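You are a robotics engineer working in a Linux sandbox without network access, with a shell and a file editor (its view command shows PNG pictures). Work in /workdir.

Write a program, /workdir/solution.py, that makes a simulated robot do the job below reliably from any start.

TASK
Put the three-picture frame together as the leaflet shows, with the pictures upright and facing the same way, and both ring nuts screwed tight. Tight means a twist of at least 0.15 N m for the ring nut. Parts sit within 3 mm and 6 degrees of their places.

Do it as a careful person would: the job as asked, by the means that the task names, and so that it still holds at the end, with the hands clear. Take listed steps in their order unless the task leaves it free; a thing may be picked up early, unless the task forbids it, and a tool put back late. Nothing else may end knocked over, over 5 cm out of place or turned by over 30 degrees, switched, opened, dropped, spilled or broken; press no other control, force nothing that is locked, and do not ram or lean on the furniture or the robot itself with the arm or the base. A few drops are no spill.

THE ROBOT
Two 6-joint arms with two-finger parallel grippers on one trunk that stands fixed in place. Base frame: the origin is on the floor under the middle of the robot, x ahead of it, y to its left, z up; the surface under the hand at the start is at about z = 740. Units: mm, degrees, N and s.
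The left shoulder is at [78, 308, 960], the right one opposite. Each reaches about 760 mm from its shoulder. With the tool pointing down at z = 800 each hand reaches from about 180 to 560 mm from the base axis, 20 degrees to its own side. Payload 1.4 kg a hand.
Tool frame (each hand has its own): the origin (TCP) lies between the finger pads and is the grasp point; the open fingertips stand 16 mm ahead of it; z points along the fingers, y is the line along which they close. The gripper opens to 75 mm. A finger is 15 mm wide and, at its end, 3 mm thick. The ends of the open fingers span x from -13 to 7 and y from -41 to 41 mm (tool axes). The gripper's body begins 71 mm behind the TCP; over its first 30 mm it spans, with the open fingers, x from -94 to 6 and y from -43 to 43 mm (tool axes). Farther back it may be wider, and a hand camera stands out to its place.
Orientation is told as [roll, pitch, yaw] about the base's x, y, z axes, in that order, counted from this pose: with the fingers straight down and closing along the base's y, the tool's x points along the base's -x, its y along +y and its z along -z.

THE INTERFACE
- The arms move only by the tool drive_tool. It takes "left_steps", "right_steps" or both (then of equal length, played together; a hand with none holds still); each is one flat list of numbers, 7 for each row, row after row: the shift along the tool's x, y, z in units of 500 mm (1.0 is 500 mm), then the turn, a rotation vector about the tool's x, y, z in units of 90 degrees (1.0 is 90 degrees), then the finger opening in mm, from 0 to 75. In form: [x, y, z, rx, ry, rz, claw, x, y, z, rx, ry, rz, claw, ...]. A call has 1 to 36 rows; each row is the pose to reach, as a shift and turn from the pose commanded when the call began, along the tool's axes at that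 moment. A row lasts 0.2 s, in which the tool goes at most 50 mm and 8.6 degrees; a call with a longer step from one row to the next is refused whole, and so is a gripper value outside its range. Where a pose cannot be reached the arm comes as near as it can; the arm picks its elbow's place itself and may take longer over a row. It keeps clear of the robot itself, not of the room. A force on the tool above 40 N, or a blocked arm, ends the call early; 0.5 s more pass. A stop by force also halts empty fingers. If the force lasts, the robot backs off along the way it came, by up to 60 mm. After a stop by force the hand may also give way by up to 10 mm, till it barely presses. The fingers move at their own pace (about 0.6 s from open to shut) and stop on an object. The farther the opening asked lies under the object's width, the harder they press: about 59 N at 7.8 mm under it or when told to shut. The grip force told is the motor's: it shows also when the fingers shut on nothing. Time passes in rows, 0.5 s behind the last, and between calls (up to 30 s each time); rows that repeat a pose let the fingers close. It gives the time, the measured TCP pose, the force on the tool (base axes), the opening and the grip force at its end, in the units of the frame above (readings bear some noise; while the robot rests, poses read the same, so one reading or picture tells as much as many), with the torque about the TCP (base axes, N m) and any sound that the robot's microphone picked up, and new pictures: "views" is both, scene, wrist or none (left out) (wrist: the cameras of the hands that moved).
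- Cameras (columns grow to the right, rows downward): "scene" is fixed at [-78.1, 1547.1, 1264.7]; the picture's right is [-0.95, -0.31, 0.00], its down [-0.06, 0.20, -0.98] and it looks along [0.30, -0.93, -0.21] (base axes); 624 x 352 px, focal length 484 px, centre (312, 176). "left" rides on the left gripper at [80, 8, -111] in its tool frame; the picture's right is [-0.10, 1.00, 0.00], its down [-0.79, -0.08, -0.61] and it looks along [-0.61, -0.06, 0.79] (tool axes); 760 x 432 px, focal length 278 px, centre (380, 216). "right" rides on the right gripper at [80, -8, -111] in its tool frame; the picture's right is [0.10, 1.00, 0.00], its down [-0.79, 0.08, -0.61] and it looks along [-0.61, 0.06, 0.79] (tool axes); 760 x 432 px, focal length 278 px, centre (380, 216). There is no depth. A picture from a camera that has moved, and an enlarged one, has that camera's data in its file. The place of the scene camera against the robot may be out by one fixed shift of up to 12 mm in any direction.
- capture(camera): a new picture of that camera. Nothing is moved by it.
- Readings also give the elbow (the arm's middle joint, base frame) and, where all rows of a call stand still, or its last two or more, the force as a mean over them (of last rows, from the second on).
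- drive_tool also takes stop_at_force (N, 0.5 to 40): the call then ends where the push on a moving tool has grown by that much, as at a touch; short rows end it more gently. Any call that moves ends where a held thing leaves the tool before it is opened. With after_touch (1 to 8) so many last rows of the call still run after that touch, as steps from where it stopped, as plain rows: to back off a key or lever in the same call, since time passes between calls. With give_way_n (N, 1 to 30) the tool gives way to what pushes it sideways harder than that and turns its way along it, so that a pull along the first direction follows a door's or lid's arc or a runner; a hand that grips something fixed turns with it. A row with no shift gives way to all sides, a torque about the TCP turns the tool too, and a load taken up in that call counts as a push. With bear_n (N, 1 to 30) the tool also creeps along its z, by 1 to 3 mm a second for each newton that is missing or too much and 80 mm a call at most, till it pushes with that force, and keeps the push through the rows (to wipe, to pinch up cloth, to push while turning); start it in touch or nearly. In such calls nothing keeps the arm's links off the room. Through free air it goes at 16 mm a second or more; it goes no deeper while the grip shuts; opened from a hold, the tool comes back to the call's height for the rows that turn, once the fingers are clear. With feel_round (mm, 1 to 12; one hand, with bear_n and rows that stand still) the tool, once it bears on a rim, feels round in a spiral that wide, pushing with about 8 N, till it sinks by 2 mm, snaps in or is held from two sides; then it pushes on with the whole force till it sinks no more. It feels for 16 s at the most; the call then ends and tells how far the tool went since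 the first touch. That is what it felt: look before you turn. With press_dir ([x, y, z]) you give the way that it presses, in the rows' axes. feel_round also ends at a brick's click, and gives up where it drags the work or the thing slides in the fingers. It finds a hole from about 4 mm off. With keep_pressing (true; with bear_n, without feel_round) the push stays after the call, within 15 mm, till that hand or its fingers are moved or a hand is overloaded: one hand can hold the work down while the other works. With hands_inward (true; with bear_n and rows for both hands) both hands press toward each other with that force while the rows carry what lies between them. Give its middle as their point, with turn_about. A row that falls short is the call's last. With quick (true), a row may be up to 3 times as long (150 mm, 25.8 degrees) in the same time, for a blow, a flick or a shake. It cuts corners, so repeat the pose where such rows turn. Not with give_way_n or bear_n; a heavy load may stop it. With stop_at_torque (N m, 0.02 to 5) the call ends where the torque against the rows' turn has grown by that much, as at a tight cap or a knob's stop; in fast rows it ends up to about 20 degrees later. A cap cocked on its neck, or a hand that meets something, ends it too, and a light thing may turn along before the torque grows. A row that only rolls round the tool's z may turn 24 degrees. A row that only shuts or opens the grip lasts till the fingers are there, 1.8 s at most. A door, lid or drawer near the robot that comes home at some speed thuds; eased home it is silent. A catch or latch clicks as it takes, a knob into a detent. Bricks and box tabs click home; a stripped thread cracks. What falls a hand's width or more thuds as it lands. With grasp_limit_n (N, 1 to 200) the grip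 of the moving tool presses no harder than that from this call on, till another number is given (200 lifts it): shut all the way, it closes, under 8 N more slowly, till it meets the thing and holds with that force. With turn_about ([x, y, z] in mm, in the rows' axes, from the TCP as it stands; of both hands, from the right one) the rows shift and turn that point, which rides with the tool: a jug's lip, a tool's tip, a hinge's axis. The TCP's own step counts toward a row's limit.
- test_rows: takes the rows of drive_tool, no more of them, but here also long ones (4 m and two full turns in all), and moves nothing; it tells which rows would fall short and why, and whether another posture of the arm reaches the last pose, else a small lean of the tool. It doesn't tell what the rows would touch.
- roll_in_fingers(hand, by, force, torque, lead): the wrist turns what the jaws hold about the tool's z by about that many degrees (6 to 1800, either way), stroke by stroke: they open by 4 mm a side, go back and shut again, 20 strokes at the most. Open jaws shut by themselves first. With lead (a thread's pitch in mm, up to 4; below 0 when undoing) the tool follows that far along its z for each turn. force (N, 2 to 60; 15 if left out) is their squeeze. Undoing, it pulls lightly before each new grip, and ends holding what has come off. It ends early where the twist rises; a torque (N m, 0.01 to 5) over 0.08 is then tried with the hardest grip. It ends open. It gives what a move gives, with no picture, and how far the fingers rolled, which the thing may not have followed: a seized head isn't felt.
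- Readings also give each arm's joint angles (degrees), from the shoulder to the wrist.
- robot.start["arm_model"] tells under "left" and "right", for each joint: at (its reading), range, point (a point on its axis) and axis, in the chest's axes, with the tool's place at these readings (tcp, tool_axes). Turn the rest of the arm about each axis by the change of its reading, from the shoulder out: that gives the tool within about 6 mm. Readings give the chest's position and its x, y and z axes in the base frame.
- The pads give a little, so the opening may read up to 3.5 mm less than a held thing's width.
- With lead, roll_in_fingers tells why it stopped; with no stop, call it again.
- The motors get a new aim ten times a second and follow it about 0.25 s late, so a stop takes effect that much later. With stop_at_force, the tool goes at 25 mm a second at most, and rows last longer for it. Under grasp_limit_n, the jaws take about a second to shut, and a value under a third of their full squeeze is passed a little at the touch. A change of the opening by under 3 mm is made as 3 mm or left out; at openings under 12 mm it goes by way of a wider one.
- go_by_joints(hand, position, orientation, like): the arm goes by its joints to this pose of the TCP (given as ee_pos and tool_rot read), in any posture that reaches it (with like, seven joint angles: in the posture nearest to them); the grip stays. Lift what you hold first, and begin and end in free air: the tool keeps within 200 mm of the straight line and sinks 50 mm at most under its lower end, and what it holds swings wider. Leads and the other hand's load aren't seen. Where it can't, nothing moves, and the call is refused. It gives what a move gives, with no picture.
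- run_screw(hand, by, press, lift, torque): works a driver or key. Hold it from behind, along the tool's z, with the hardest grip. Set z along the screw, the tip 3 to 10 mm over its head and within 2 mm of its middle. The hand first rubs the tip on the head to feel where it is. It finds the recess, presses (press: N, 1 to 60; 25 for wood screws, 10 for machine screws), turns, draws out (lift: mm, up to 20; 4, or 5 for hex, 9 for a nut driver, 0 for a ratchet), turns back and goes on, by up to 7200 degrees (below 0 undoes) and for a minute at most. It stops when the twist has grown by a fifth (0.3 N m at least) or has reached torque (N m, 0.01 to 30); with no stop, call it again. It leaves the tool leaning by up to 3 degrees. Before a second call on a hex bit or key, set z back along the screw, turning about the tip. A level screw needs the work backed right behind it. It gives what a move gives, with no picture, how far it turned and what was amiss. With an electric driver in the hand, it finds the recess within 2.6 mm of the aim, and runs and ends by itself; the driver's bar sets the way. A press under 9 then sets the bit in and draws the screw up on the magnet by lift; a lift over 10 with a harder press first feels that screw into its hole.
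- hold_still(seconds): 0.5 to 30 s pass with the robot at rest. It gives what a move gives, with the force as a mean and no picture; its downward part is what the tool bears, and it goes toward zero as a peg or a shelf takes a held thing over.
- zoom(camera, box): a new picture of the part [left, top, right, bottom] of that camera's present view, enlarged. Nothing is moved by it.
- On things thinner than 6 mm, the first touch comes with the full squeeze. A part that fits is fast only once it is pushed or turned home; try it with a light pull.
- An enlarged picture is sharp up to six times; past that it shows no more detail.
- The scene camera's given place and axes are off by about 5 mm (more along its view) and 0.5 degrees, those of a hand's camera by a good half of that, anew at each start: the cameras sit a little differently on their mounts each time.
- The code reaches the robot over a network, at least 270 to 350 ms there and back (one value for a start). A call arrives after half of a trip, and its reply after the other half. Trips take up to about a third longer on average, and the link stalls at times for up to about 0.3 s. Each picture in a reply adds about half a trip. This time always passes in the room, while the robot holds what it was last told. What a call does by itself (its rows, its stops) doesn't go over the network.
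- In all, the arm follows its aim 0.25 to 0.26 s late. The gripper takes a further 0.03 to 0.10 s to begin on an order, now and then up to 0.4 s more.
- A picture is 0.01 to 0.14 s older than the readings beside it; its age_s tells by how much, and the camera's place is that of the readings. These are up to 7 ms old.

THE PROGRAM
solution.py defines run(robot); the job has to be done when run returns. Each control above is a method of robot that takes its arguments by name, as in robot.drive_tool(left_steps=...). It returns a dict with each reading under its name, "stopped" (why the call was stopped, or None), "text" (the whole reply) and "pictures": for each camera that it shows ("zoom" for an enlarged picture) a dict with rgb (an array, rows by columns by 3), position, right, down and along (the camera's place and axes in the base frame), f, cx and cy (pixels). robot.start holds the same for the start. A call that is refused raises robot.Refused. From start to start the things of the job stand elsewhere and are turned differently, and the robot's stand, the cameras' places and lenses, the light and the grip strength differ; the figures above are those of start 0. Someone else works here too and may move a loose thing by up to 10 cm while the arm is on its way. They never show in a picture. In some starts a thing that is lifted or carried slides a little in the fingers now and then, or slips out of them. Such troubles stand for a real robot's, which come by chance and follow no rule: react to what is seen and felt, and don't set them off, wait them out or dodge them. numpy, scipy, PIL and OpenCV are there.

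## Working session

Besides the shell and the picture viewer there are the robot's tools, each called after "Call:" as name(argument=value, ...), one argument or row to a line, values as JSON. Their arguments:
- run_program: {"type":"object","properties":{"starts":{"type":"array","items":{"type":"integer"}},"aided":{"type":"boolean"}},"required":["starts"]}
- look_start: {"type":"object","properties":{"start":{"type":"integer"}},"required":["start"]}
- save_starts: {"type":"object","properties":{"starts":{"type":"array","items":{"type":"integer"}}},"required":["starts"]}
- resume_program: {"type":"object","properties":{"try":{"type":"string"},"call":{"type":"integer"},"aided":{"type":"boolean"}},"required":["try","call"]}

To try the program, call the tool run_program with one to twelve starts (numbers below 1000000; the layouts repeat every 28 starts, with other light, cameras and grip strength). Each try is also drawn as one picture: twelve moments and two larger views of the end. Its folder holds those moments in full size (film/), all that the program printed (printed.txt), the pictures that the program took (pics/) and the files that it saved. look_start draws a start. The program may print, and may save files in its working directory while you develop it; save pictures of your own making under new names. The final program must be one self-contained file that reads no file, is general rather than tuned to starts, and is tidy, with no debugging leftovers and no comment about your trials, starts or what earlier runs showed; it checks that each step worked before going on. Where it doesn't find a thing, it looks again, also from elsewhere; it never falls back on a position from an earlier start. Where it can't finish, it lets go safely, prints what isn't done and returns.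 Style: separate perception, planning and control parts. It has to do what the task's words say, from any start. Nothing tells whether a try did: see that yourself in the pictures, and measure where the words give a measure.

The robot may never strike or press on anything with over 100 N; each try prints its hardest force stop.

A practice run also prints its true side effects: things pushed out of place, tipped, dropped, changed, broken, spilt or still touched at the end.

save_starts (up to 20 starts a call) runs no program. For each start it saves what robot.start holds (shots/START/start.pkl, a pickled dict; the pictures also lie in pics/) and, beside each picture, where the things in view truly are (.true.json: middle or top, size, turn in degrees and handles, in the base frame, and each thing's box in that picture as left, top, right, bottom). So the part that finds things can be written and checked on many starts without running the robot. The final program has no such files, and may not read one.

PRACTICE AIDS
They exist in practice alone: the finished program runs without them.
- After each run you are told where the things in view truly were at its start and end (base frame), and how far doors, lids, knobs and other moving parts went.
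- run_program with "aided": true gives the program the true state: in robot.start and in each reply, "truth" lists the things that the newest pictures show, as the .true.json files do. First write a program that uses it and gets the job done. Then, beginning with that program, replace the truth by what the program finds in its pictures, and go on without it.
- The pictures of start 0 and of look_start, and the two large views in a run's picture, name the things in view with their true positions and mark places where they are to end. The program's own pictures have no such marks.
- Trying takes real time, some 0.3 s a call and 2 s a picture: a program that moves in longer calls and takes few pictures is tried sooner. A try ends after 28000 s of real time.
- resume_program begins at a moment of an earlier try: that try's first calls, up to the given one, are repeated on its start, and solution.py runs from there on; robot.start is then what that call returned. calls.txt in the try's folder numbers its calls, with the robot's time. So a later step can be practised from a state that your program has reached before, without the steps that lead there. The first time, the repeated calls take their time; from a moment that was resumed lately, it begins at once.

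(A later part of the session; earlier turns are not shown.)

```bash
cd /workdir; cat src/p10_geom.py src/p20_fit.py
```

```text
"""Assembles the three-picture frame with two soft arms, guided by the hand cameras.

Units are mm and degrees. A pose is a 4 x 4 matrix, in the base frame unless its name says otherwise; most of the
geometry also takes stacks of poses. A nudge is a six-vector: a shift and a rotation vector along a pose's own axes.
"""
import itertools
from collections import namedtuple
from functools import cached_property, lru_cache

import cv2
import numpy as np
from scipy.linalg import block_diag
from scipy.spatial.transform import Rotation

# ======================================================================================================================
# Geometry
# ======================================================================================================================

EX, EY, EZ = np.eye(3)


def pose(p=(0, 0, 0), R=np.eye(3)):
    p, R = np.asarray(p, float), np.asarray(R, float)
    T = np.zeros(np.broadcast_shapes(p.shape[:-1], R.shape[:-2]) + (4, 4))
    T[..., :3, :3], T[..., :3, 3], T[..., 3, 3] = R, p, 1
    return T


def shift(x=0.0, y=0.0, z=0.0):
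    return pose(np.stack(np.broadcast_arrays(x, y, z), -1))


def turn(axis, degrees):
    """A pure rotation about the axis 0, 1 or 2."""
    c, s = np.cos(np.radians(degrees)), np.sin(np.radians(degrees))
    i, j = (axis + 1) % 3, (axis + 2) % 3
    T = pose(np.zeros(np.shape(degrees) + (3,)))
    T[..., i, i], T[..., i, j], T[..., j, i], T[..., j, j] = c, -s, s, c
    return T


def inv(T):
    R = np.swapaxes(T[..., :3, :3], -1, -2)
    return pose(-(R @ T[..., :3, 3:])[..., 0], R)


def apply(T, points):
    moved = np.asarray(points, float) @ np.swapaxes(T[..., :3, :3], -1, -2)
    return moved + (T[..., None, :3, 3] if T.ndim > 2 else T[:3, 3])


def nudge(d):
    d = np.asarray(d, float)
    return pose(d[..., :3], Rotation.from_rotvec(d[..., 3:], degrees=True).as_matrix())


def offset(A, B):
    """The nudge that takes A to B."""
    D = inv(A) @ B
    return np.concatenate([D[..., :3, 3], Rotation.from_matrix(D[..., :3, :3]).as_rotvec(degrees=True)], -1)


def adjoint(T):
    """Turns a nudge of the pose T into the same motion as a nudge of the frame that T is given in."""
    R, p = T[:3, :3], T[:3, 3]
    return np.block([[R, np.radians(np.cross(p, R.T).T)], [np.zeros((3, 3)), R]])


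def spread(*sigmas):
    return np.diag(np.square(np.hstack(sigmas).astype(float)))


def unit(v):
    return v / np.maximum(np.linalg.norm(v, axis=-1, keepdims=True), 1e-9)


def tilt_of(T):
    return np.degrees(np.arccos(np.clip(T[..., 2, 2], -1, 1)))


def yaw_of(T):
    return np.degrees(np.arctan2(-T[..., 0, 1], T[..., 1, 1]))


def wrap(degrees, period=360.0):
    return (degrees + period / 2) % period - period / 2


def corners_of(box):
    return np.array(list(itertools.product(*np.transpose(box))), float)


def stack(poses):
    return np.concatenate([np.reshape(T, (-1, 4, 4)) for T in poses])


# ======================================================================================================================
# The robot's build
# ======================================================================================================================

SENSE = {"left": -1, "right": 1}
FINGERS_DOWN = turn(1, 180)
JOINT_AXES = (2, 1, 1, 1, 0, 2)
JOINT_ZEROS = np.array([0, 0, 90, 90, 90, 0])
JOINT_PLACES = np.array([(0, 0, 0), (20, 0, 0), (0, 0, 264), (245, 0, 60), (0, 0, -74), (0, 0, 0)], float)
JOINT_RANGES = np.array([(-140, -80, 26, -83, 8, -112), (165, 110, 168, 83, 172, 112)], float)
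FLANGE = shift(-44, 0, -166.3) @ FINGERS_DOWN
LINK_WEIGHTS = np.array([0, 11.8, 9.8, 4.4, 3.9, 6.9])
LINK_MIDDLES = np.array([(0, 0, 0), (0, 0, 132), (125, 0, 55), (20, 0, -50), (0, 0, -35), (-10, 0, -70)], float)
WIDEST = 75.0


def shoulder(side):
    return np.array([60.0, -300.0 * SENSE[side], 960.0])


def joint_senses(side):
    s = SENSE[side]
    return np.array([s, 1, 1, 1, -s, -s])


def joint_turns(side, q):
    angles = (np.asarray(q, float) - JOINT_ZEROS) * joint_senses(side)
    return [turn(axis, angles[..., k]) for k, axis in enumerate(JOINT_AXES)]


def links(side, q, seats=pose(JOINT_PLACES)):
    """The poses of the six joints and, last, of the tool; `seats` tells how each joint sits on the one before."""
    poses = [pose(shoulder(side))]
    for seat, rotation in zip(seats, joint_turns(side, q)):
        poses.append(poses[-1] @ seat @ rotation)
    return np.stack(poses[1:] + [poses[-1] @ FLANGE], -3)


def tool_at(side, q):
    return links(side, q)[..., 6, :, :]


def joints_for(side, T, loosely=False):
    """The joint angles, elbow up, that give the tool this pose. Where there are none within the ranges: NaN, or
    with `loosely` some that come near it."""
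    wrist = T @ inv(FLANGE)
    x, y, z = np.moveaxis(wrist[..., :3, 3] - shoulder(side), -1, 0)
    azimuth = np.degrees(np.arctan2(y, x))
    R = turn(2, -azimuth) @ wrist
    pitch = np.arctan2(R[..., 0, 2], R[..., 2, 2])
    out, up = np.hypot(x, y) - 20 + 74 * np.sin(pitch), z + 74 * np.cos(pitch)
    upper, fore = 264, np.hypot(245, 60)
    bend = (out ** 2 + up ** 2 - upper ** 2 - fore ** 2) / (2 * upper * fore)
    bend = np.arccos(np.clip(bend, -1, 1))
    lift = np.arctan2(out, up) - np.arctan2(fore * np.sin(bend), upper + fore * np.cos(bend))
    elbow = bend + np.arctan2(60, 245)
    angles = np.stack([np.radians(azimuth), lift, elbow - np.pi / 2, pitch + np.pi / 2 - lift - elbow,
                       np.arcsin(np.clip(-R[..., 1, 2], -1, 1)), np.arctan2(R[..., 1, 0], R[..., 1, 1])], -1)
    q = np.degrees(angles) * joint_senses(side) + JOINT_ZEROS
    allowed = np.all((q >= JOINT_RANGES[0]) & (q <= JOINT_RANGES[1]), -1)
    return np.where(allowed[..., None] | loosely, q, np.nan)


def joint_jacobian(side, q):
    """The nudge of the tool for one degree of each joint."""
    poses = links(side, q)
    return np.stack([adjoint(inv(poses[6]) @ poses[k])[:, 3 + axis] for k, axis in enumerate(JOINT_AXES)], 1) * joint_senses(side)


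def weight_torques(side, q):
    """Roughly the torques, in N m, with which the arm's own weight loads its joints."""
    poses = links(side, q)[..., :6, :3, :]
    middles = (poses[..., :3] @ LINK_MIDDLES[..., None])[..., 0] + poses[..., 3]
    torques = []
    for k, axis in enumerate(JOINT_AXES):
        lever = ((middles[..., k:, :] - poses[..., k:k + 1, :, 3]) * LINK_WEIGHTS[k:, None]).sum(-2) / 1000
        torques.append((np.cross(lever, -EZ) * poses[..., k, :, axis]).sum(-1))
    return np.stack(torques, -1) * joint_senses(side)


def camera_mount(side):
    """The hand camera's drawn pose on the tool; its axes are the picture's right, its down and the way it looks."""
    s = -SENSE[side]
    axes = np.array([[-0.0975 * s, 0.995, 0], [-0.786, -0.077 * s, -0.613], [-0.61, -0.06 * s, 0.79]]).T
    return pose((80, 8 * s, -111), Rotation.from_matrix(axes).as_matrix())


def finger_section(z):
    """A finger's far end along the tool's x, and its thickness, at this height along the tool's z."""
    return np.interp(z, (-56, -44, -28, -8, 16), (-94, -94, -52, -30, -7)), np.interp(z, (-56, -20, -8, 16), (25, 10, 6.5, 3))


def gripper_boxes(opening):
    """Boxes in the tool frame that enclose the hand, apart from its camera."""
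    boxes = [((-94, -max(43, opening / 2 + 25), -101), (7, max(43, opening / 2 + 25), -50)), ((-82, -38, -200), (-6, 38, -101))]
    levels = (16, 12, 8, 4, 0, -6, -12, -20, -28, -36, -50)
    for front, back in zip(levels, levels[1:]):
        far, thickness = finger_section(back)
        boxes += [((far, opening / 2, back), (7, opening / 2 + thickness, front)),
                  ((far, -opening / 2 - thickness, back), (7, -opening / 2, front))]
    return np.array(boxes, float)


@lru_cache(maxsize=32)
def gripper_balls(opening):
    """Balls (x, y, z, radius) in the tool frame that stand for the whole hand in clearance checks."""
    balls = []
    for z in (16, 12, 8, 4, 0, -5, -10, -16, -22, -28, -34, -39, -44, -50):
        far, thickness = finger_section(z)
        across = (far, 7) if z < 16 else (far, -2.5, 2.5, 7)
        balls += [(x, s * y, z, 0) for x in across for y in (opening / 2, opening / 2 + thickness) for s in (-1, 1)]
    balls += [(x, y, z, 8) for x in np.linspace(-88, 0, 7) for y in np.linspace(-37, 37, 6) for z in (-60, -90)]
    balls += [(x, 0, -122, r) for x, r in ((88, 22), (60, 16), (35, 16), (10, 16))]
    balls += [(-44, 0, -120, 36), (-44, 0, -166, 48), (-44, 0, -215, 48)]
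    return np.array(balls, float)


# ======================================================================================================================
# Perception: fitting the outlines of known shapes to pictures
# ======================================================================================================================

# The way in which the colour changes on leaving a thing across its edge. ANY has no fixed way; NONE is not used.
NONE, ANY, DARK, TEAL, BRASS, GOLD, PALE, INK = range(-1, 7)
TINTS = np.array([[0, 0, 0], [0.4, 0.4, 0.2], [0.7, -0.28, -0.28], [-0.25, -0.25, 0.8], [-0.5, -0.5, 0.3],
                  [-0.15, -0.3, -0.55], [0.25, 0.35, 0.4]], np.float32)
OPPONENT = np.array([[1 / 3, 0.8, 0.4], [1 / 3, -0.8, 0.4], [1 / 3, 0.0, -0.8]], np.float32)


class Shot:
    """One picture, whole or enlarged, with the pixel maths of its camera."""

    def __init__(self, picture):
        self.rgb = np.asarray(picture["rgb"])[..., :3]
        self.f = float(picture["f"])
        self.centre = np.array([picture["cx"], picture["cy"]], float) - 0.5
        self.size = np.array(self.rgb.shape[1::-1], float)
        self.smooth = cv2.GaussianBlur(self.rgb.astype(np.float32), (0, 0), 0.7)
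        self._edge_maps = {}

    def project(self, points):
        return self.f * points[..., :2] / np.maximum(points[..., 2:], 1.0) + self.centre

    def rays(self, pixels):
        pixels = np.asarray(pixels, float)
        return np.concatenate([(pixels - self.centre) / self.f, np.ones(pixels.shape[:-1] + (1,))], -1)

    def inside(self, pixels, margin=0.0):
        return np.all((pixels >= margin) & (pixels <= self.size - 1 - margin), axis=-1)

    def lookup(self, image, pixels):
        u = np.rint(np.clip(pixels, 0, self.size - 1)).astype(int)
        return image[u[..., 1], u[..., 0]]

    def edge_maps(self, tint, blur):
        """For twelve outward directions: how well an edge of this tint is supported within `blur` pixels."""
        if (tint, 0) not in self._edge_maps:
            image = cv2.GaussianBlur(self.smooth, (0, 0), 0.7)
            value = image.mean(2) if tint == ANY else image @ TINTS[tint]
            gx, gy = (cv2.Sobel(value, cv2.CV_32F, i, 1 - i, scale=0.125) for i in (1, 0))
            size = np.hypot(gx, gy) + 1e-6
            contrast = (size / (cv2.blur(image.mean(2), (7, 7)) + 25)) ** 2
            strength = 255 * contrast / (contrast + 0.035 ** 2)
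            maps = []
            for angle in np.arange(12, dtype=np.float32) * np.float32(np.pi / 6):
                agree = (gx * np.cos(angle) + gy * np.sin(angle)) / size
                agree = np.square(agree if tint == ANY else np.maximum(agree, 0))
                maps.append((strength * agree * agree * agree).astype(np.uint8))
            self._edge_maps[tint, 0] = maps
        if (tint, blur) not in self._edge_maps:
            reach = np.ones((blur | 1, blur | 1), np.uint8)
            self._edge_maps[tint, blur] = np.array([cv2.GaussianBlur(cv2.dilate(m, reach), (0, 0), blur / 2)
                                                    for m in self._edge_maps[tint, 0]])
        return self._edge_maps[tint, blur]


class Shape:
    """Straight edges and cylinders that show in a picture, and the boxes that hide what lies behind them."""

    def __init__(self):
        self.edges, self.cylinders, self.boxes = [], [], np.zeros((0, 2, 3))

    def ridge(self, a, b, face, other, tint, crease=NONE):
        """A convex edge between two faces; `crease` is its tint where both of them show."""
        self.edges.append((np.array([a, b], float), np.array([face, other], float), tint, crease, False))

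    def mark(self, a, b, face, outward, tint):
        """A border within one face, or of a face whose neighbour does not matter."""
        self.edges.append((np.array([a, b], float), np.array([face, outward], float), tint, tint, True))

    def patch(self, corners, face, tint):
        """The border of a patch whose corners run counter-clockwise about the normal of its face."""
        for a, b in zip(corners, np.roll(corners, -1, 0)):
            self.mark(a, b, face, np.cross(b - a, face), tint)

    def loft(self, rings, tint, crease=NONE):
        """A body through counter-clockwise rings of corners, from the lowest ring to the highest."""
        rings = np.asarray(rings, float)
        ahead = np.roll(rings, -1, 1)
        sides = unit(np.cross((ahead - rings)[:-1], np.diff(rings, axis=0)))
        faces = np.concatenate([np.broadcast_to(-EZ, rings[:1].shape), sides, np.broadcast_to(EZ, rings[:1].shape)])
        for level, k in np.ndindex(*rings.shape[:2]):
            self.ridge(rings[level, k], ahead[level, k], faces[level, k], faces[level + 1, k], tint, crease)
            if level < len(sides) and np.cross(sides[level, k - 1], sides[level, k])[2] > 0:
                self.ridge(rings[level, k], rings[level + 1, k], sides[level, k - 1], sides[level, k], tint, crease)

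    def cylinder(self, a, b, radius, tint):
        self.cylinders.append((np.array([a, b], float), radius, tint))

    def solid(self, low, high):
        self.boxes = np.concatenate([self.boxes, [[low, high]]])

    @cached_property
    def _edge_table(self):
        return [np.array(column) for column in zip(*self.edges)]

    def outline(self, eye):
        """The edges seen from this point: their ends, ordered so that the outside lies to the left, and their tints."""
        ends, faces, tints, creases, flat = self._edge_table
        facing = np.einsum("nfi,ni->nf", faces, unit(eye - ends.mean(1)))
        both = ~flat & (facing.min(1) > 0.02)
        tints = np.where(both, creases, tints)
        keep = np.where(flat, facing[:, 0] > 0.1, facing.max(1) > 0.02) & (tints != NONE)
        ends, out, tints = ends[keep], np.where((flat | both)[:, None], faces[:, 1], faces.sum(1))[keep], tints[keep]
        if self.cylinders:
            axes, radii, kinds = (np.array(column) for column in zip(*self.cylinders))
            along, toward = unit(axes[:, 1] - axes[:, 0]), eye - axes[:, 0]
            toward = toward - along * (along * toward).sum(1, keepdims=True)
            near = np.minimum(radii / np.linalg.norm(toward, axis=1), 0.99)[:, None]
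            for sign in (-1, 1):
                aside = radii[:, None] * (near * unit(toward) + sign * np.sqrt(1 - near ** 2) * np.cross(along, unit(toward)))
                ends, out, tints = np.r_[ends, axes + aside[:, None]], np.r_[out, aside], np.r_[tints, kinds]
        ordered = (np.cross(ends[:, 1] - ends[:, 0], ends[:, 0] - eye) * out).sum(1) > 0
        return np.where(ordered[:, None, None], ends, ends[:, ::-1]), tints


def hidden(points, blockers):
    """Which points, given in the camera, lie behind one of the blockers: (pose in the camera, boxes, growth)."""
    result = np.zeros(len(points), bool)
    for seen, boxes, grow in blockers:
        back = inv(seen)
        eye, ray = back[:3, 3], points @ back[:3, :3].T
        ray = np.where(np.abs(ray) < 1e-6, 1e-6, ray)[:, None]
        a, b = (boxes[:, 0] - grow - eye) / ray, (boxes[:, 1] + grow - eye) / ray
        enter, leave = np.minimum(a, b).max(2), np.maximum(a, b).min(2)
        result |= ((enter < leave) & (enter < 1) & (enter > 0)).any(1)
    return result


def visible_pieces(shape, seen, shot, blockers, length=None):
    """Cuts the outline of a shape, at the pose `seen` in the camera, into pieces of about `length` pixels."""
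    length = length or 14 * (shot.f / 278) ** 0.5
    ends, tints = shape.outline(inv(seen)[:3, 3])
    rays = unit(apply(seen, ends))
    span = shot.f * np.linalg.norm(np.cross(rays[:, 0], rays[:, 1]), axis=1)
    counts = np.where(span > 3, np.minimum(span // length + 1, 200), 0).astype(int)
    edge = np.repeat(np.arange(len(ends)), counts)
    index = np.arange(len(edge)) - np.repeat(np.cumsum(counts) - counts, counts)
    trim = np.minimum(0.2, (1.5 + shot.f / 600) / span[edge])[:, None]
    along = trim + (1 - 2 * trim) * (index[:, None] + (0, 1)) / counts[edge, None]
    pieces = ends[edge, :1] + along[..., None] * (ends[edge, 1:] - ends[edge, :1])
    points = apply(seen, pieces.reshape(-1, 3))
    good = (points[:, 2] > 20) & shot.inside(shot.project(points), 3)
    good[good] = ~hidden(points[good], [(seen, shape.boxes, -0.4)] + blockers)
    good = good.reshape(-1, 2).all(1)
    return pieces[good], tints[edge[good]]


def outward(ends):
    return unit(ends[..., 1, :] - ends[..., 0, :]) @ np.array([[0.0, -1.0], [1.0, 0.0]])


def pixel_jacobian(shot, seen, points, normals):
    """Pixels that each point moves along its normal for a unit nudge of the shape."""
    c = apply(seen, points)
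    pull = shot.f / c[:, 2:] * np.c_[normals, -(normals * c[:, :2]).sum(1) / c[:, 2]] @ seen[:3, :3]
    return np.c_[pull, np.radians(np.cross(points, pull))]


def edge_candidates(shot, ends, tints, reach, count=4):
    """The strongest edges across each piece: their outward distances from it in pixels and their strengths."""
    along = np.linspace(0, 1, 10)[None, :, None, None]
    across = np.arange(-reach - 2, reach + 2.01, 0.5)
    grid = (ends[:, None, None, 0] * (1 - along) + ends[:, None, None, 1] * along
            + across[:, None] * outward(ends)[:, None, None])
    flat = grid.reshape(-1, len(across), 2).astype(np.float32)
    strip = cv2.remap(shot.smooth, flat[..., 0], flat[..., 1], cv2.INTER_CUBIC, borderMode=cv2.BORDER_REPLICATE)
    profile = strip.reshape(len(ends), 10, -1, 3).mean(1)
    profile = cv2.GaussianBlur(profile, (0, 1), sigmaX=1.0 if shot.f < 500 else 2.0, borderType=cv2.BORDER_REPLICATE)
    change = profile[:, 2:] - profile[:, :-2]
    slope = np.where(tints[:, None] == ANY, np.linalg.norm(change @ OPPONENT, axis=2),
                     np.einsum("nwc,nc->nw", change, TINTS[tints]))
    left, mid, right = slope[:, :-2], slope[:, 1:-1], slope[:, 2:]
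    size = np.where((mid > left) & (mid >= right) & (mid > 0), mid / (profile[:, 2:-2].mean(2) + 25), 0)
    where = across[2:-2] + 0.25 * (left - right) / np.minimum(left - 2 * mid + right, -1e-6)
    best = np.argsort(-size, axis=1)[:, :count]
    size = np.take_along_axis(size, best, 1)
    return np.where(size > 0, np.take_along_axis(where, best, 1), 0), size ** 2 / (size ** 2 + 0.022 ** 2)


class Fit:
    """A shape's pose in the camera, the information (inverse covariance) that the picture gave about it,
    the share of its outline that was found, and the number of pieces in that outline."""

    def __init__(self, seen, information=np.zeros((6, 6)), support=0.0, pieces=0):
        self.seen, self.information, self.support, self.pieces = seen, information, support, pieces


def refine(shape, seen, shot, blockers, doubt, prior, slack=(1.6, 0.8, 0.5)):
    """Pulls the outline onto the edges nearby. `doubt` is the covariance of the pose `prior`; `slack` tells
    how far off, in mm, edges are looked for in each round."""
    stiffness = np.linalg.inv(doubt)
    fit = Fit(seen)
    for give in slack:
        pieces, tints = visible_pieces(shape, seen, shot, blockers)
        if len(pieces) < 3:
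            return Fit(seen)
        ends = shot.project(apply(seen, pieces))
        per_mm = shot.f / apply(seen, pieces.mean(1))[:, 2]
        where, strength = edge_candidates(shot, ends, tints, int(np.clip(2.5 * give * np.median(per_mm), 3, 40)))
        J = pixel_jacobian(shot, seen, pieces.mean(1), outward(ends))
        noise = 1.5 * np.hypot(0.35, 0.08 * per_mm)
        home, step = offset(seen, prior), np.zeros(6)
        for part in np.linspace(0, 1, 10):
            sigma = (np.maximum(give * per_mm, noise) ** (1 - part) * noise ** part)[:, None]
            weight = strength * np.exp(-0.5 * ((where - (J @ step)[:, None]) / sigma) ** 2)
            weight /= weight.sum(1, keepdims=True) + 0.15
            scaled = weight * (1.5 / sigma) ** 2
            information = J.T @ (scaled.sum(1)[:, None] * J)
            step = np.linalg.solve(information + stiffness, J.T @ (scaled * where).sum(1) + stiffness @ home)
        seen = seen @ nudge(step)
        fit = Fit(seen, information, float(weight.sum(1).mean() / 0.87), len(J))
    return fit


def search(shape, seen, shot, blockers, doubt, blurs, tries=600):
    """Random search, within the covariance `doubt`, for the pose whose outline lies best on edges."""
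    rng = np.random.default_rng(0)
    stiffness = np.linalg.inv(doubt)
    steps = rng.multivariate_normal(np.zeros(6), doubt, 4 * tries)
    best = seen
    for blur in blurs:
        pieces, tints = visible_pieces(shape, best, shot, blockers, 10)
        if len(pieces) < 4:
            break
        keep = np.unique(np.linspace(0, len(pieces) - 1, 130).astype(int))
        pieces, tints = pieces[keep], tints[keep]
        ends = shot.project(apply(seen @ nudge(steps), pieces.reshape(-1, 3))).reshape(len(steps), -1, 2, 2)
        normals, middle = outward(ends), ends.mean(2)
        direction = np.rint(np.arctan2(normals[..., 1], normals[..., 0]) * 6 / np.pi).astype(int) % 12
        u = np.rint(np.clip(middle, 0, shot.size - 1)).astype(int)
        hits = np.zeros(direction.shape)
        for tint in np.unique(tints):
            k = tints == tint
            hits[:, k] = shot.edge_maps(tint, blur)[direction[:, k], u[:, k, 1], u[:, k, 0]] / 255
        score = np.where(shot.inside(middle), hits, 0.25).mean(1) - 0.004 * np.einsum("ni,ij,nj->n", steps, stiffness, steps)
        elite = steps[np.argsort(-score)[:30]]
        scatter = rng.multivariate_normal(np.zeros(6), 0.5 * np.cov(elite.T) + 1e-3 * doubt, tries)
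        steps = np.r_[elite, elite[(30 * rng.random(tries) ** 2).astype(int)] + scatter * rng.choice([0.3, 1.0], (tries, 1))]
        best = seen @ nudge(elite[0])
    return best


def fit_shape(shape, expected, shot, blockers, doubt):
    """The best fit near the expected pose; a search comes first where the outline may lie far from it."""
    pieces, _ = visible_pieces(shape, expected, shot, blockers)
    if len(pieces) < 4:
        return Fit(expected)
    J = pixel_jacobian(shot, expected, pieces.mean(1), outward(shot.project(apply(expected, pieces))))
    pixels = np.sqrt(np.einsum("ni,ij,nj->n", J, doubt, J).mean())
    loose = pixels * apply(expected, pieces.mean(1))[:, 2].mean() / shot.f > 0.6
    fit = refine(shape, expected, shot, blockers, doubt, expected, (1.6, 0.8, 0.5) if loose else (0.8, 0.5))
    if loose or fit.support < 0.7:
        blurs = (25, 15, 15, 9, 9, 5, 5, 3) if pixels > 20 else (15, 9, 9, 5, 5, 3) if pixels > 6 else (9, 5, 5, 3)
        other = refine(shape, search(shape, expected, shot, blockers, 1.5 * doubt, blurs), shot, blockers, doubt, expected)
        if other.support > fit.support + 0.02 and other.pieces > 0.5 * fit.pieces:
            return other
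    return fit
```

```bash
cd /workdir; cat src/p30_parts.py src/p50_map.py
```

```text
# ======================================================================================================================
# The things of the job. Seen from the robot, x runs through the finished frame, y along it and z up.
# ======================================================================================================================

D = dict(rod=141.1, r=2.17, s1=40.57, s2=121.6, sx=10.35, sy=9.3, w=17.0, bz=-2.0, hz=-10.0, hin=17.6,
         px=10, py=8.95, gd=4.1, gw=3.35, pb=0.5, cw=35, ct=2.5, cb=0.5, hw=17, hl=150, hh=16, hr=3.4, hy=141.2, hb=12.2,
         nr=7.95, nh=13.95, nc=0.75, nz=25.2, nR=10.0, nt=2.03, nb=3.0, fx=6.3, fz=15.1, f2=-5.2, f3=-24.9, t1=3.12, t2=8.06)
TABLE = 740.0
FLOOR_GIVE = 4.5
RAIL_TOP = 777.0
SOCKET_DEPTH = 10.0
SOCKETS = (-121.6, -40.55, 40.55, 121.6)
ROD = 141.1
ROD_TOP = 96.0
HEAD_SEAT, HEAD_TOP = 70.8, 86.8
THREAD_START = 91.2
THREAD_PITCH = 0.8


def ring_of(points, z):
    return np.c_[points, np.full(len(points), z)]


def rectangle(x, y):
    return np.array([(x, -y), (x, y), (-x, y), (-x, -y)], float)


def circle(radius, count=24):
    angles = np.arange(count) * 2 * np.pi / count
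    return radius * np.c_[np.cos(angles), np.sin(angles)]


def finger_shape(opening, D=D):
    shape = Shape()
    for s in (-1, 1):
        y = s * opening / 2
        shape.mark((D["fx"], y, D["fz"]), (D["f2"], y, D["fz"]), -EZ, -s * EY, DARK)
        shape.mark((D["f2"], y, D["fz"]), (D["f3"], y, -8.9), EX, -s * EY, DARK)
        shape.mark((D["fx"], y + s * D["t1"], 13.1), (D["fx"], y + s * D["t2"], -14.9), EX, s * EY, DARK)
        shape.mark((D["fx"], y, D["fz"]), (D["fx"], y + s * 3, D["fz"]), EX, EZ, DARK)
    return shape


def foot_shape(D=D):
    """The foot rail in its holder, from the middle of its top face."""
    shape, w = Shape(), D["w"]
    shape.solid((-w, -150, -20), (w, 150, 0))
    for s in (-1, 1):
        shape.ridge((s * w, -150, 0), (s * w, 150, 0), EZ, s * EX, DARK)
        shape.ridge((-w, s * 149.8, 0), (w, s * 149.8, 0), EZ, s * EY, DARK, ANY)
        shape.mark((s * w, -140, D["bz"]), (s * w, 140, D["bz"]), s * EX, EZ, GOLD)
        shape.mark((s * D["hin"], -148, D["hz"]), (s * D["hin"], 148, D["hz"]), s * EX, -EZ, DARK)
        shape.cylinder((0, s * D["rod"], 3), (0, s * D["rod"], 81), D["r"], BRASS)
        shape.cylinder((0, s * D["rod"], 84), (0, s * D["rod"], 93), 2.4, BRASS)
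    for y in (-D["s2"], -D["s1"], D["s1"], D["s2"]):
        shape.patch(ring_of(rectangle(D["sx"], D["sy"]) + (0, y), 0), EZ, DARK)
    return shape


def post_shape(D=D):
    """A post from the middle of its lower end; the grooves face along y."""
    def section(inset):
        x, y, slot, floor = D["px"] - inset, D["py"] - inset, D["gw"] + inset, D["py"] - D["gd"] - inset
        half = np.array([(x, y), (slot, y), (slot, floor), (-slot, floor), (-slot, y), (-x, y)])
        return np.r_[half, -half]
    shape = Shape()
    shape.loft([ring_of(section(0), 0), ring_of(section(0), 86)], TEAL, ANY)
    shape.solid((D["gw"], -D["py"], 0), (D["px"], D["py"], 86))
    shape.solid((-D["px"], -D["py"], 0), (-D["gw"], D["py"], 86))
    shape.solid((-D["px"], D["gd"] - D["py"], 0), (D["px"], D["py"] - D["gd"], 86))
    return shape


def card_shape(D=D):
    """A picture from the middle of its lower edge; it faces along -x."""
    shape = Shape()
    shape.loft([ring_of(rectangle(D["ct"], D["cw"]), z) for z in (0, 70)], ANY, ANY)
    shape.solid((-2.5, -35, 0), (2.5, 35, 70))
    return shape


def head_shape(D=D):
    """The head rail from the middle of its underside."""
    shape = Shape()
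    shape.loft([ring_of(rectangle(D["hw"], D["hl"]), z) for z in (0, D["hh"])], DARK, ANY)
    shape.solid((-17, -150, 0), (17, 150, 16))
    for s in (-1, 1):
        shape.patch(ring_of(circle(D["hr"], 10) + (0, s * D["hy"]), D["hh"]), EZ, DARK)
        shape.mark((s * D["hw"], -140, D["hb"]), (s * D["hw"], 140, D["hb"]), s * EX, EZ, GOLD)
    return shape


def nut_shape(D=D):
    """A ring nut from the middle of its seating face; one looks through its ring along x."""
    shape, r, c, h = Shape(), D["nr"], D["nc"], D["nh"]
    shape.loft([ring_of(circle(radius), z) for radius, z in ((r - c, 0), (r, c), (r, h - c), (r - c, h))], BRASS)
    for box in ((5.4, 5.4), (7.1, 2.8), (2.8, 7.1)):
        shape.solid((-box[0], -box[1], 0), (box[0], box[1], h))
    ring = np.c_[np.zeros(12), circle(D["nR"], 12) + (0, D["nz"])]
    for a, b in zip(ring, np.roll(ring, -1, 0)):
        if a[2] + b[2] > 2 * D["nz"] - 17.5:
            shape.cylinder(a, b, D["nt"], BRASS)
    return shape


class Kind:
    """What things of one sort share: outline, boxes that hide (screen) and boxes to keep clear of (bounds)."""

    def __init__(self, name, shape, bounds):
        self.name, self.shape, self.bounds = name, shape, np.array(bounds, float)
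        self.screen = self.bounds if shape is None else shape.boxes
        self.middle = (self.bounds[:, 0].min(0) + self.bounds[:, 1].max(0)) / 2

    @cached_property
    def balls(self):
        """Points along the edges of the bounds, and balls (x, y, z, radius) that fill them."""
        balls = []
        for low, high in self.bounds:
            radius = (high - low).min() / 2
            steps = [np.linspace(a + radius, b - radius, int(np.ceil((b - a - 2 * radius) / 9)) + 1) for a, b in zip(low, high)]
            balls.append(ring_of(list(itertools.product(*steps)), radius))
            balls += [ring_of(np.linspace(a, b, int(np.abs(a - b).sum() / 14) + 2), 0)
                      for a, b in itertools.combinations(corners_of((low, high)), 2) if np.count_nonzero(a - b) == 1]
        return np.unique(np.concatenate(balls), axis=0)


FOOT = Kind("foot rail", foot_shape(), [((-17, -150, -20), (17, 150, 0)), ((-40, -167, -37), (40, 167, -10))]
            + [((-2.2, y - 2.2, 0), (2.2, y + 2.2, ROD_TOP)) for y in (-ROD, ROD)])
POST = Kind("post", post_shape(), [((-10, -9, 0), (10, 9, 86))])
CARD = Kind("picture", card_shape(), [((-2.5, -35, 0), (2.5, 35, 70))])
HEAD = Kind("head rail", head_shape(), [((-17, -150, 0), (17, 150, 16))])
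NUT = Kind("ring nut", nut_shape(), [((-8, -8, 0), (8, 8, 14)), ((-2, -12, 14), (2, 12, 37))])
COLLAR = Kind("collar", None, [((-17, -16, -3), (17, 16, 13))])
STAND = Kind("picture stand", None, [((-10.5, -43, -3), (10.5, 43, 15))])
TRAY = Kind("tray", None, [((-165, -105, 0), (165, 105, 5 - FLOOR_GIVE))]
            + [((x - 3, -105, 0), (x + 3, 105, 12 - FLOOR_GIVE)) for x in (-162, 162)]
            + [((-165, y - 3, 0), (165, y + 3, 12 - FLOOR_GIVE)) for y in (-102, 102)])
PEG = Kind("peg", None, [((-2, -2, 0), (2, 2, 10))])


# ======================================================================================================================
# Perception: one Kalman filter over the errors of both arms and the poses of all things
# ======================================================================================================================

class Hand:
    """Where a tool truly is: its arm's readings, put right by what has been learned of that arm.

    The errors are a nudge of each joint's seat, the joints' sag under the arm's weight, their backlash, a nudge of
    the tool that holds only near the present posture, and a nudge of the camera on its mount.
    """
    SEATS, SAG, BACKLASH, DRIFT, MOUNT = slice(0, 36), slice(36, 42), slice(42, 48), slice(48, 54), slice(54, 60)
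    USUAL_TORQUES = np.array([0, 9, 5.5, 0.4, 0, 0])
    DRIFT_DOUBT = spread([0.8] * 3, [0.2] * 3)
    DOUBT = block_diag(spread(9, 3, 4, 0.6, 0.6, 0.8), spread(0.5, 0.4, 0.5, 0.3, 1.0, 0.2), spread(0.5, 0.4, 1.0, 0.2, 0.8, 0.25),
                       spread(0.5, 0.4, 2.4, 0.1, 2.0, 0.1), spread(1.3, 0.4, 0.5, 1.4, 0.25, 0.1), spread(1.3, 1.8, 4.0, 0.25, 0.1, 1.7),
                       spread(0.01, 0.04, 0.4, 0.4, 0.5, 0.01), spread(0.04, 0.03, 0.03, 0.02, 0.04, 0.03),
                       DRIFT_DOUBT, spread([2.6] * 3, [0.25] * 3))

    def __init__(self, side):
        self.side, self.block = side, None
        self.errors = np.zeros(len(self.DOUBT))
        self.errors[self.BACKLASH] = 0.13, 0.03, 0.0, 0.0, 0.06, 0.03
        self.reading, self.play, self.opening = None, np.zeros(6), WIDEST

    @property
    def joints(self):
        return self.reading + self.errors[self.BACKLASH] * self.play

    def links(self, q):
        sag = self.errors[self.SAG] * (weight_torques(self.side, q) - self.USUAL_TORQUES)
        return links(self.side, q + sag, pose(JOINT_PLACES) @ nudge(self.errors[self.SEATS].reshape(6, 6)))

    def tool_at(self, q):
        return self.links(q)[..., 6, :, :] @ nudge(self.errors[self.DRIFT])

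    def joints_for(self, T):
        """The joint angles that truly put the tool at T; NaN where it cannot be reached."""
        q = joints_for(self.side, T, loosely=True)
        for last in (False, False, True):
            q = joints_for(self.side, tool_at(self.side, q) @ inv(self.tool_at(q)) @ T, loosely=not last)
        return q

    @property
    def pose(self):
        return self.tool_at(self.joints)

    @property
    def mount(self):
        return camera_mount(self.side) @ nudge(self.errors[self.MOUNT])

    @property
    def camera(self):
        return self.pose @ self.mount

    def jacobian(self, size):
        poses, J = self.links(self.joints), joint_jacobian(self.side, self.joints)
        seats = [adjoint(inv(poses[6]) @ joint @ inv(rotation)) for joint, rotation in zip(poses, joint_turns(self.side, self.joints))]
        load = weight_torques(self.side, self.joints) - self.USUAL_TORQUES
        H = np.zeros((6, size))
        H[:, self.block] = np.hstack(seats + [J * load, J * self.play, np.eye(6), np.zeros((6, 6))])
        return H

    def camera_jacobian(self, size):
        H = adjoint(inv(self.mount)) @ self.jacobian(size)
        H[:, self.block][:, self.MOUNT] = np.eye(6)
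        return H

    def correct(self, step):
        self.errors += step


class Thing:
    """A thing of some kind, at a place on its carrier: a hand, another thing, or None for the table."""

    def __init__(self, kind, place, carrier=None):
        self.kind, self.place, self.carrier, self.block = kind, place, carrier, None

    @property
    def pose(self):
        return self.place if self.carrier is None else self.carrier.pose @ self.place

    def jacobian(self, size):
        H = np.zeros((6, size)) if self.carrier is None else adjoint(inv(self.place)) @ self.carrier.jacobian(size)
        H[:, self.block] = np.eye(6)
        return H

    def correct(self, step):
        self.place = self.place @ nudge(step)


class Map:
    """The two hands, the things, and the joint covariance of all that is unknown about them."""
    FIT_FLOOR = spread([0.08] * 3, [0.08] * 3)

    def __init__(self):
        self.P, self.things = np.zeros((0, 0)), []
        self.hands = {side: Hand(side) for side in SENSE}
        for hand in self.hands.values():
            self._enter(hand, Hand.DOUBT)

    def _enter(self, body, doubt):
        body.block = slice(len(self.P), len(self.P) + len(doubt))
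        self.P = block_diag(self.P, doubt)

    def add(self, kind, place, doubt, carrier=None):
        thing = Thing(kind, place, carrier)
        self._enter(thing, doubt)
        self.things.append(thing)
        return thing

    def remove(self, thing):
        self.things.remove(thing)

    def put(self, thing, place, doubt, carrier=None):
        """Forgets what was known of a thing's place and starts from this one."""
        thing.place, thing.carrier = place, carrier
        self.P[thing.block], self.P[:, thing.block] = 0, 0
        self.P[thing.block, thing.block] = doubt

    def hand_over(self, thing, carrier):
        """Lets a thing ride on another carrier from now on, where it is."""
        place, H = (thing.pose, thing.jacobian(len(self.P))) if carrier is None else self.relative(thing, carrier)[:2]
        self.P[thing.block] = H @ self.P
        self.P[:, thing.block] = self.P @ H.T
        thing.place, thing.carrier = place, carrier

    def loosen(self, thing, doubt):
        self.P[thing.block, thing.block] += doubt

    def moved(self, hand, degrees):
        """The error that was local to a hand's posture fades as the arm leaves that posture."""
        keep = np.exp(-degrees / 30)
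        drift = slice(hand.block.start + Hand.DRIFT.start, hand.block.start + Hand.DRIFT.stop)
        hand.errors[Hand.DRIFT] *= keep
        self.P[drift] *= keep
        self.P[:, drift] *= keep
        self.P[drift, drift] += (1 - keep ** 2) * Hand.DRIFT_DOUBT

    def jolted(self, hand):
        """A hand that bears on something lies a little elsewhere than its joints tell."""
        self.P[hand.block, hand.block][Hand.DRIFT, Hand.DRIFT] += Hand.DRIFT_DOUBT

    def _update(self, H, gain, pull):
        """A Kalman step in information form: `pull` is the measurement times its information `gain`."""
        lever = self.P @ H.T @ np.linalg.inv(np.eye(len(H)) + gain @ H @ self.P @ H.T)
        step = lever @ pull
        self.P = self.P - lever @ gain @ H @ self.P
        self.P = (self.P + self.P.T) / 2
        for body in [*self.hands.values(), *self.things]:
            body.correct(step[body.block])

    def relative(self, body, base):
        """A body's pose on another body, the rows that tie its nudge to the state, and its covariance."""
        place = inv(base.pose) @ body.pose
        H = body.jacobian(len(self.P)) - adjoint(inv(place)) @ base.jacobian(len(self.P))
        return place, H, H @ self.P @ H.T

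    def expect(self, body, hand):
        """The same for a body's pose in a hand's camera."""
        seen = inv(hand.camera) @ body.pose
        H = body.jacobian(len(self.P)) - adjoint(inv(seen)) @ hand.camera_jacobian(len(self.P))
        return seen, H, H @ self.P @ H.T + 1e-6 * np.eye(6)

    def saw(self, body, hand, fit):
        """Takes in a fit that was made with the present expectation as its prior."""
        seen, H, doubt = self.expect(body, hand)
        temper = np.linalg.inv(5 * np.eye(6) + fit.information @ self.FIT_FLOOR)
        self._update(H, temper @ fit.information, temper @ (fit.information + np.linalg.inv(doubt)) @ offset(seen, fit.seen))

    def rests(self, thing, point, height, sigma, base=None):
        """Takes in that a point of a thing is at this height, over the floor or over another thing's origin."""
        place, H = (thing.pose, thing.jacobian(len(self.P))) if base is None else self.relative(thing, base)[:2]
        row = np.r_[place[2, :3], np.radians(np.cross(point, place[2, :3]))][None] @ H
        self._update(row, np.eye(1) / sigma ** 2, np.array([height - apply(place, point)[2]]) / sigma ** 2)

    def blockers(self, hand, but=None):
        """What may hide something from a hand's camera."""
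        back = inv(hand.camera)
        found = [(back @ other.pose, gripper_boxes(other.opening), 0.7 if other is hand else 4.0)
                 for other in self.hands.values() if other is not but]
        return found + [(back @ thing.pose, thing.kind.screen, 0.5) for thing in self.things if thing is not but]
```

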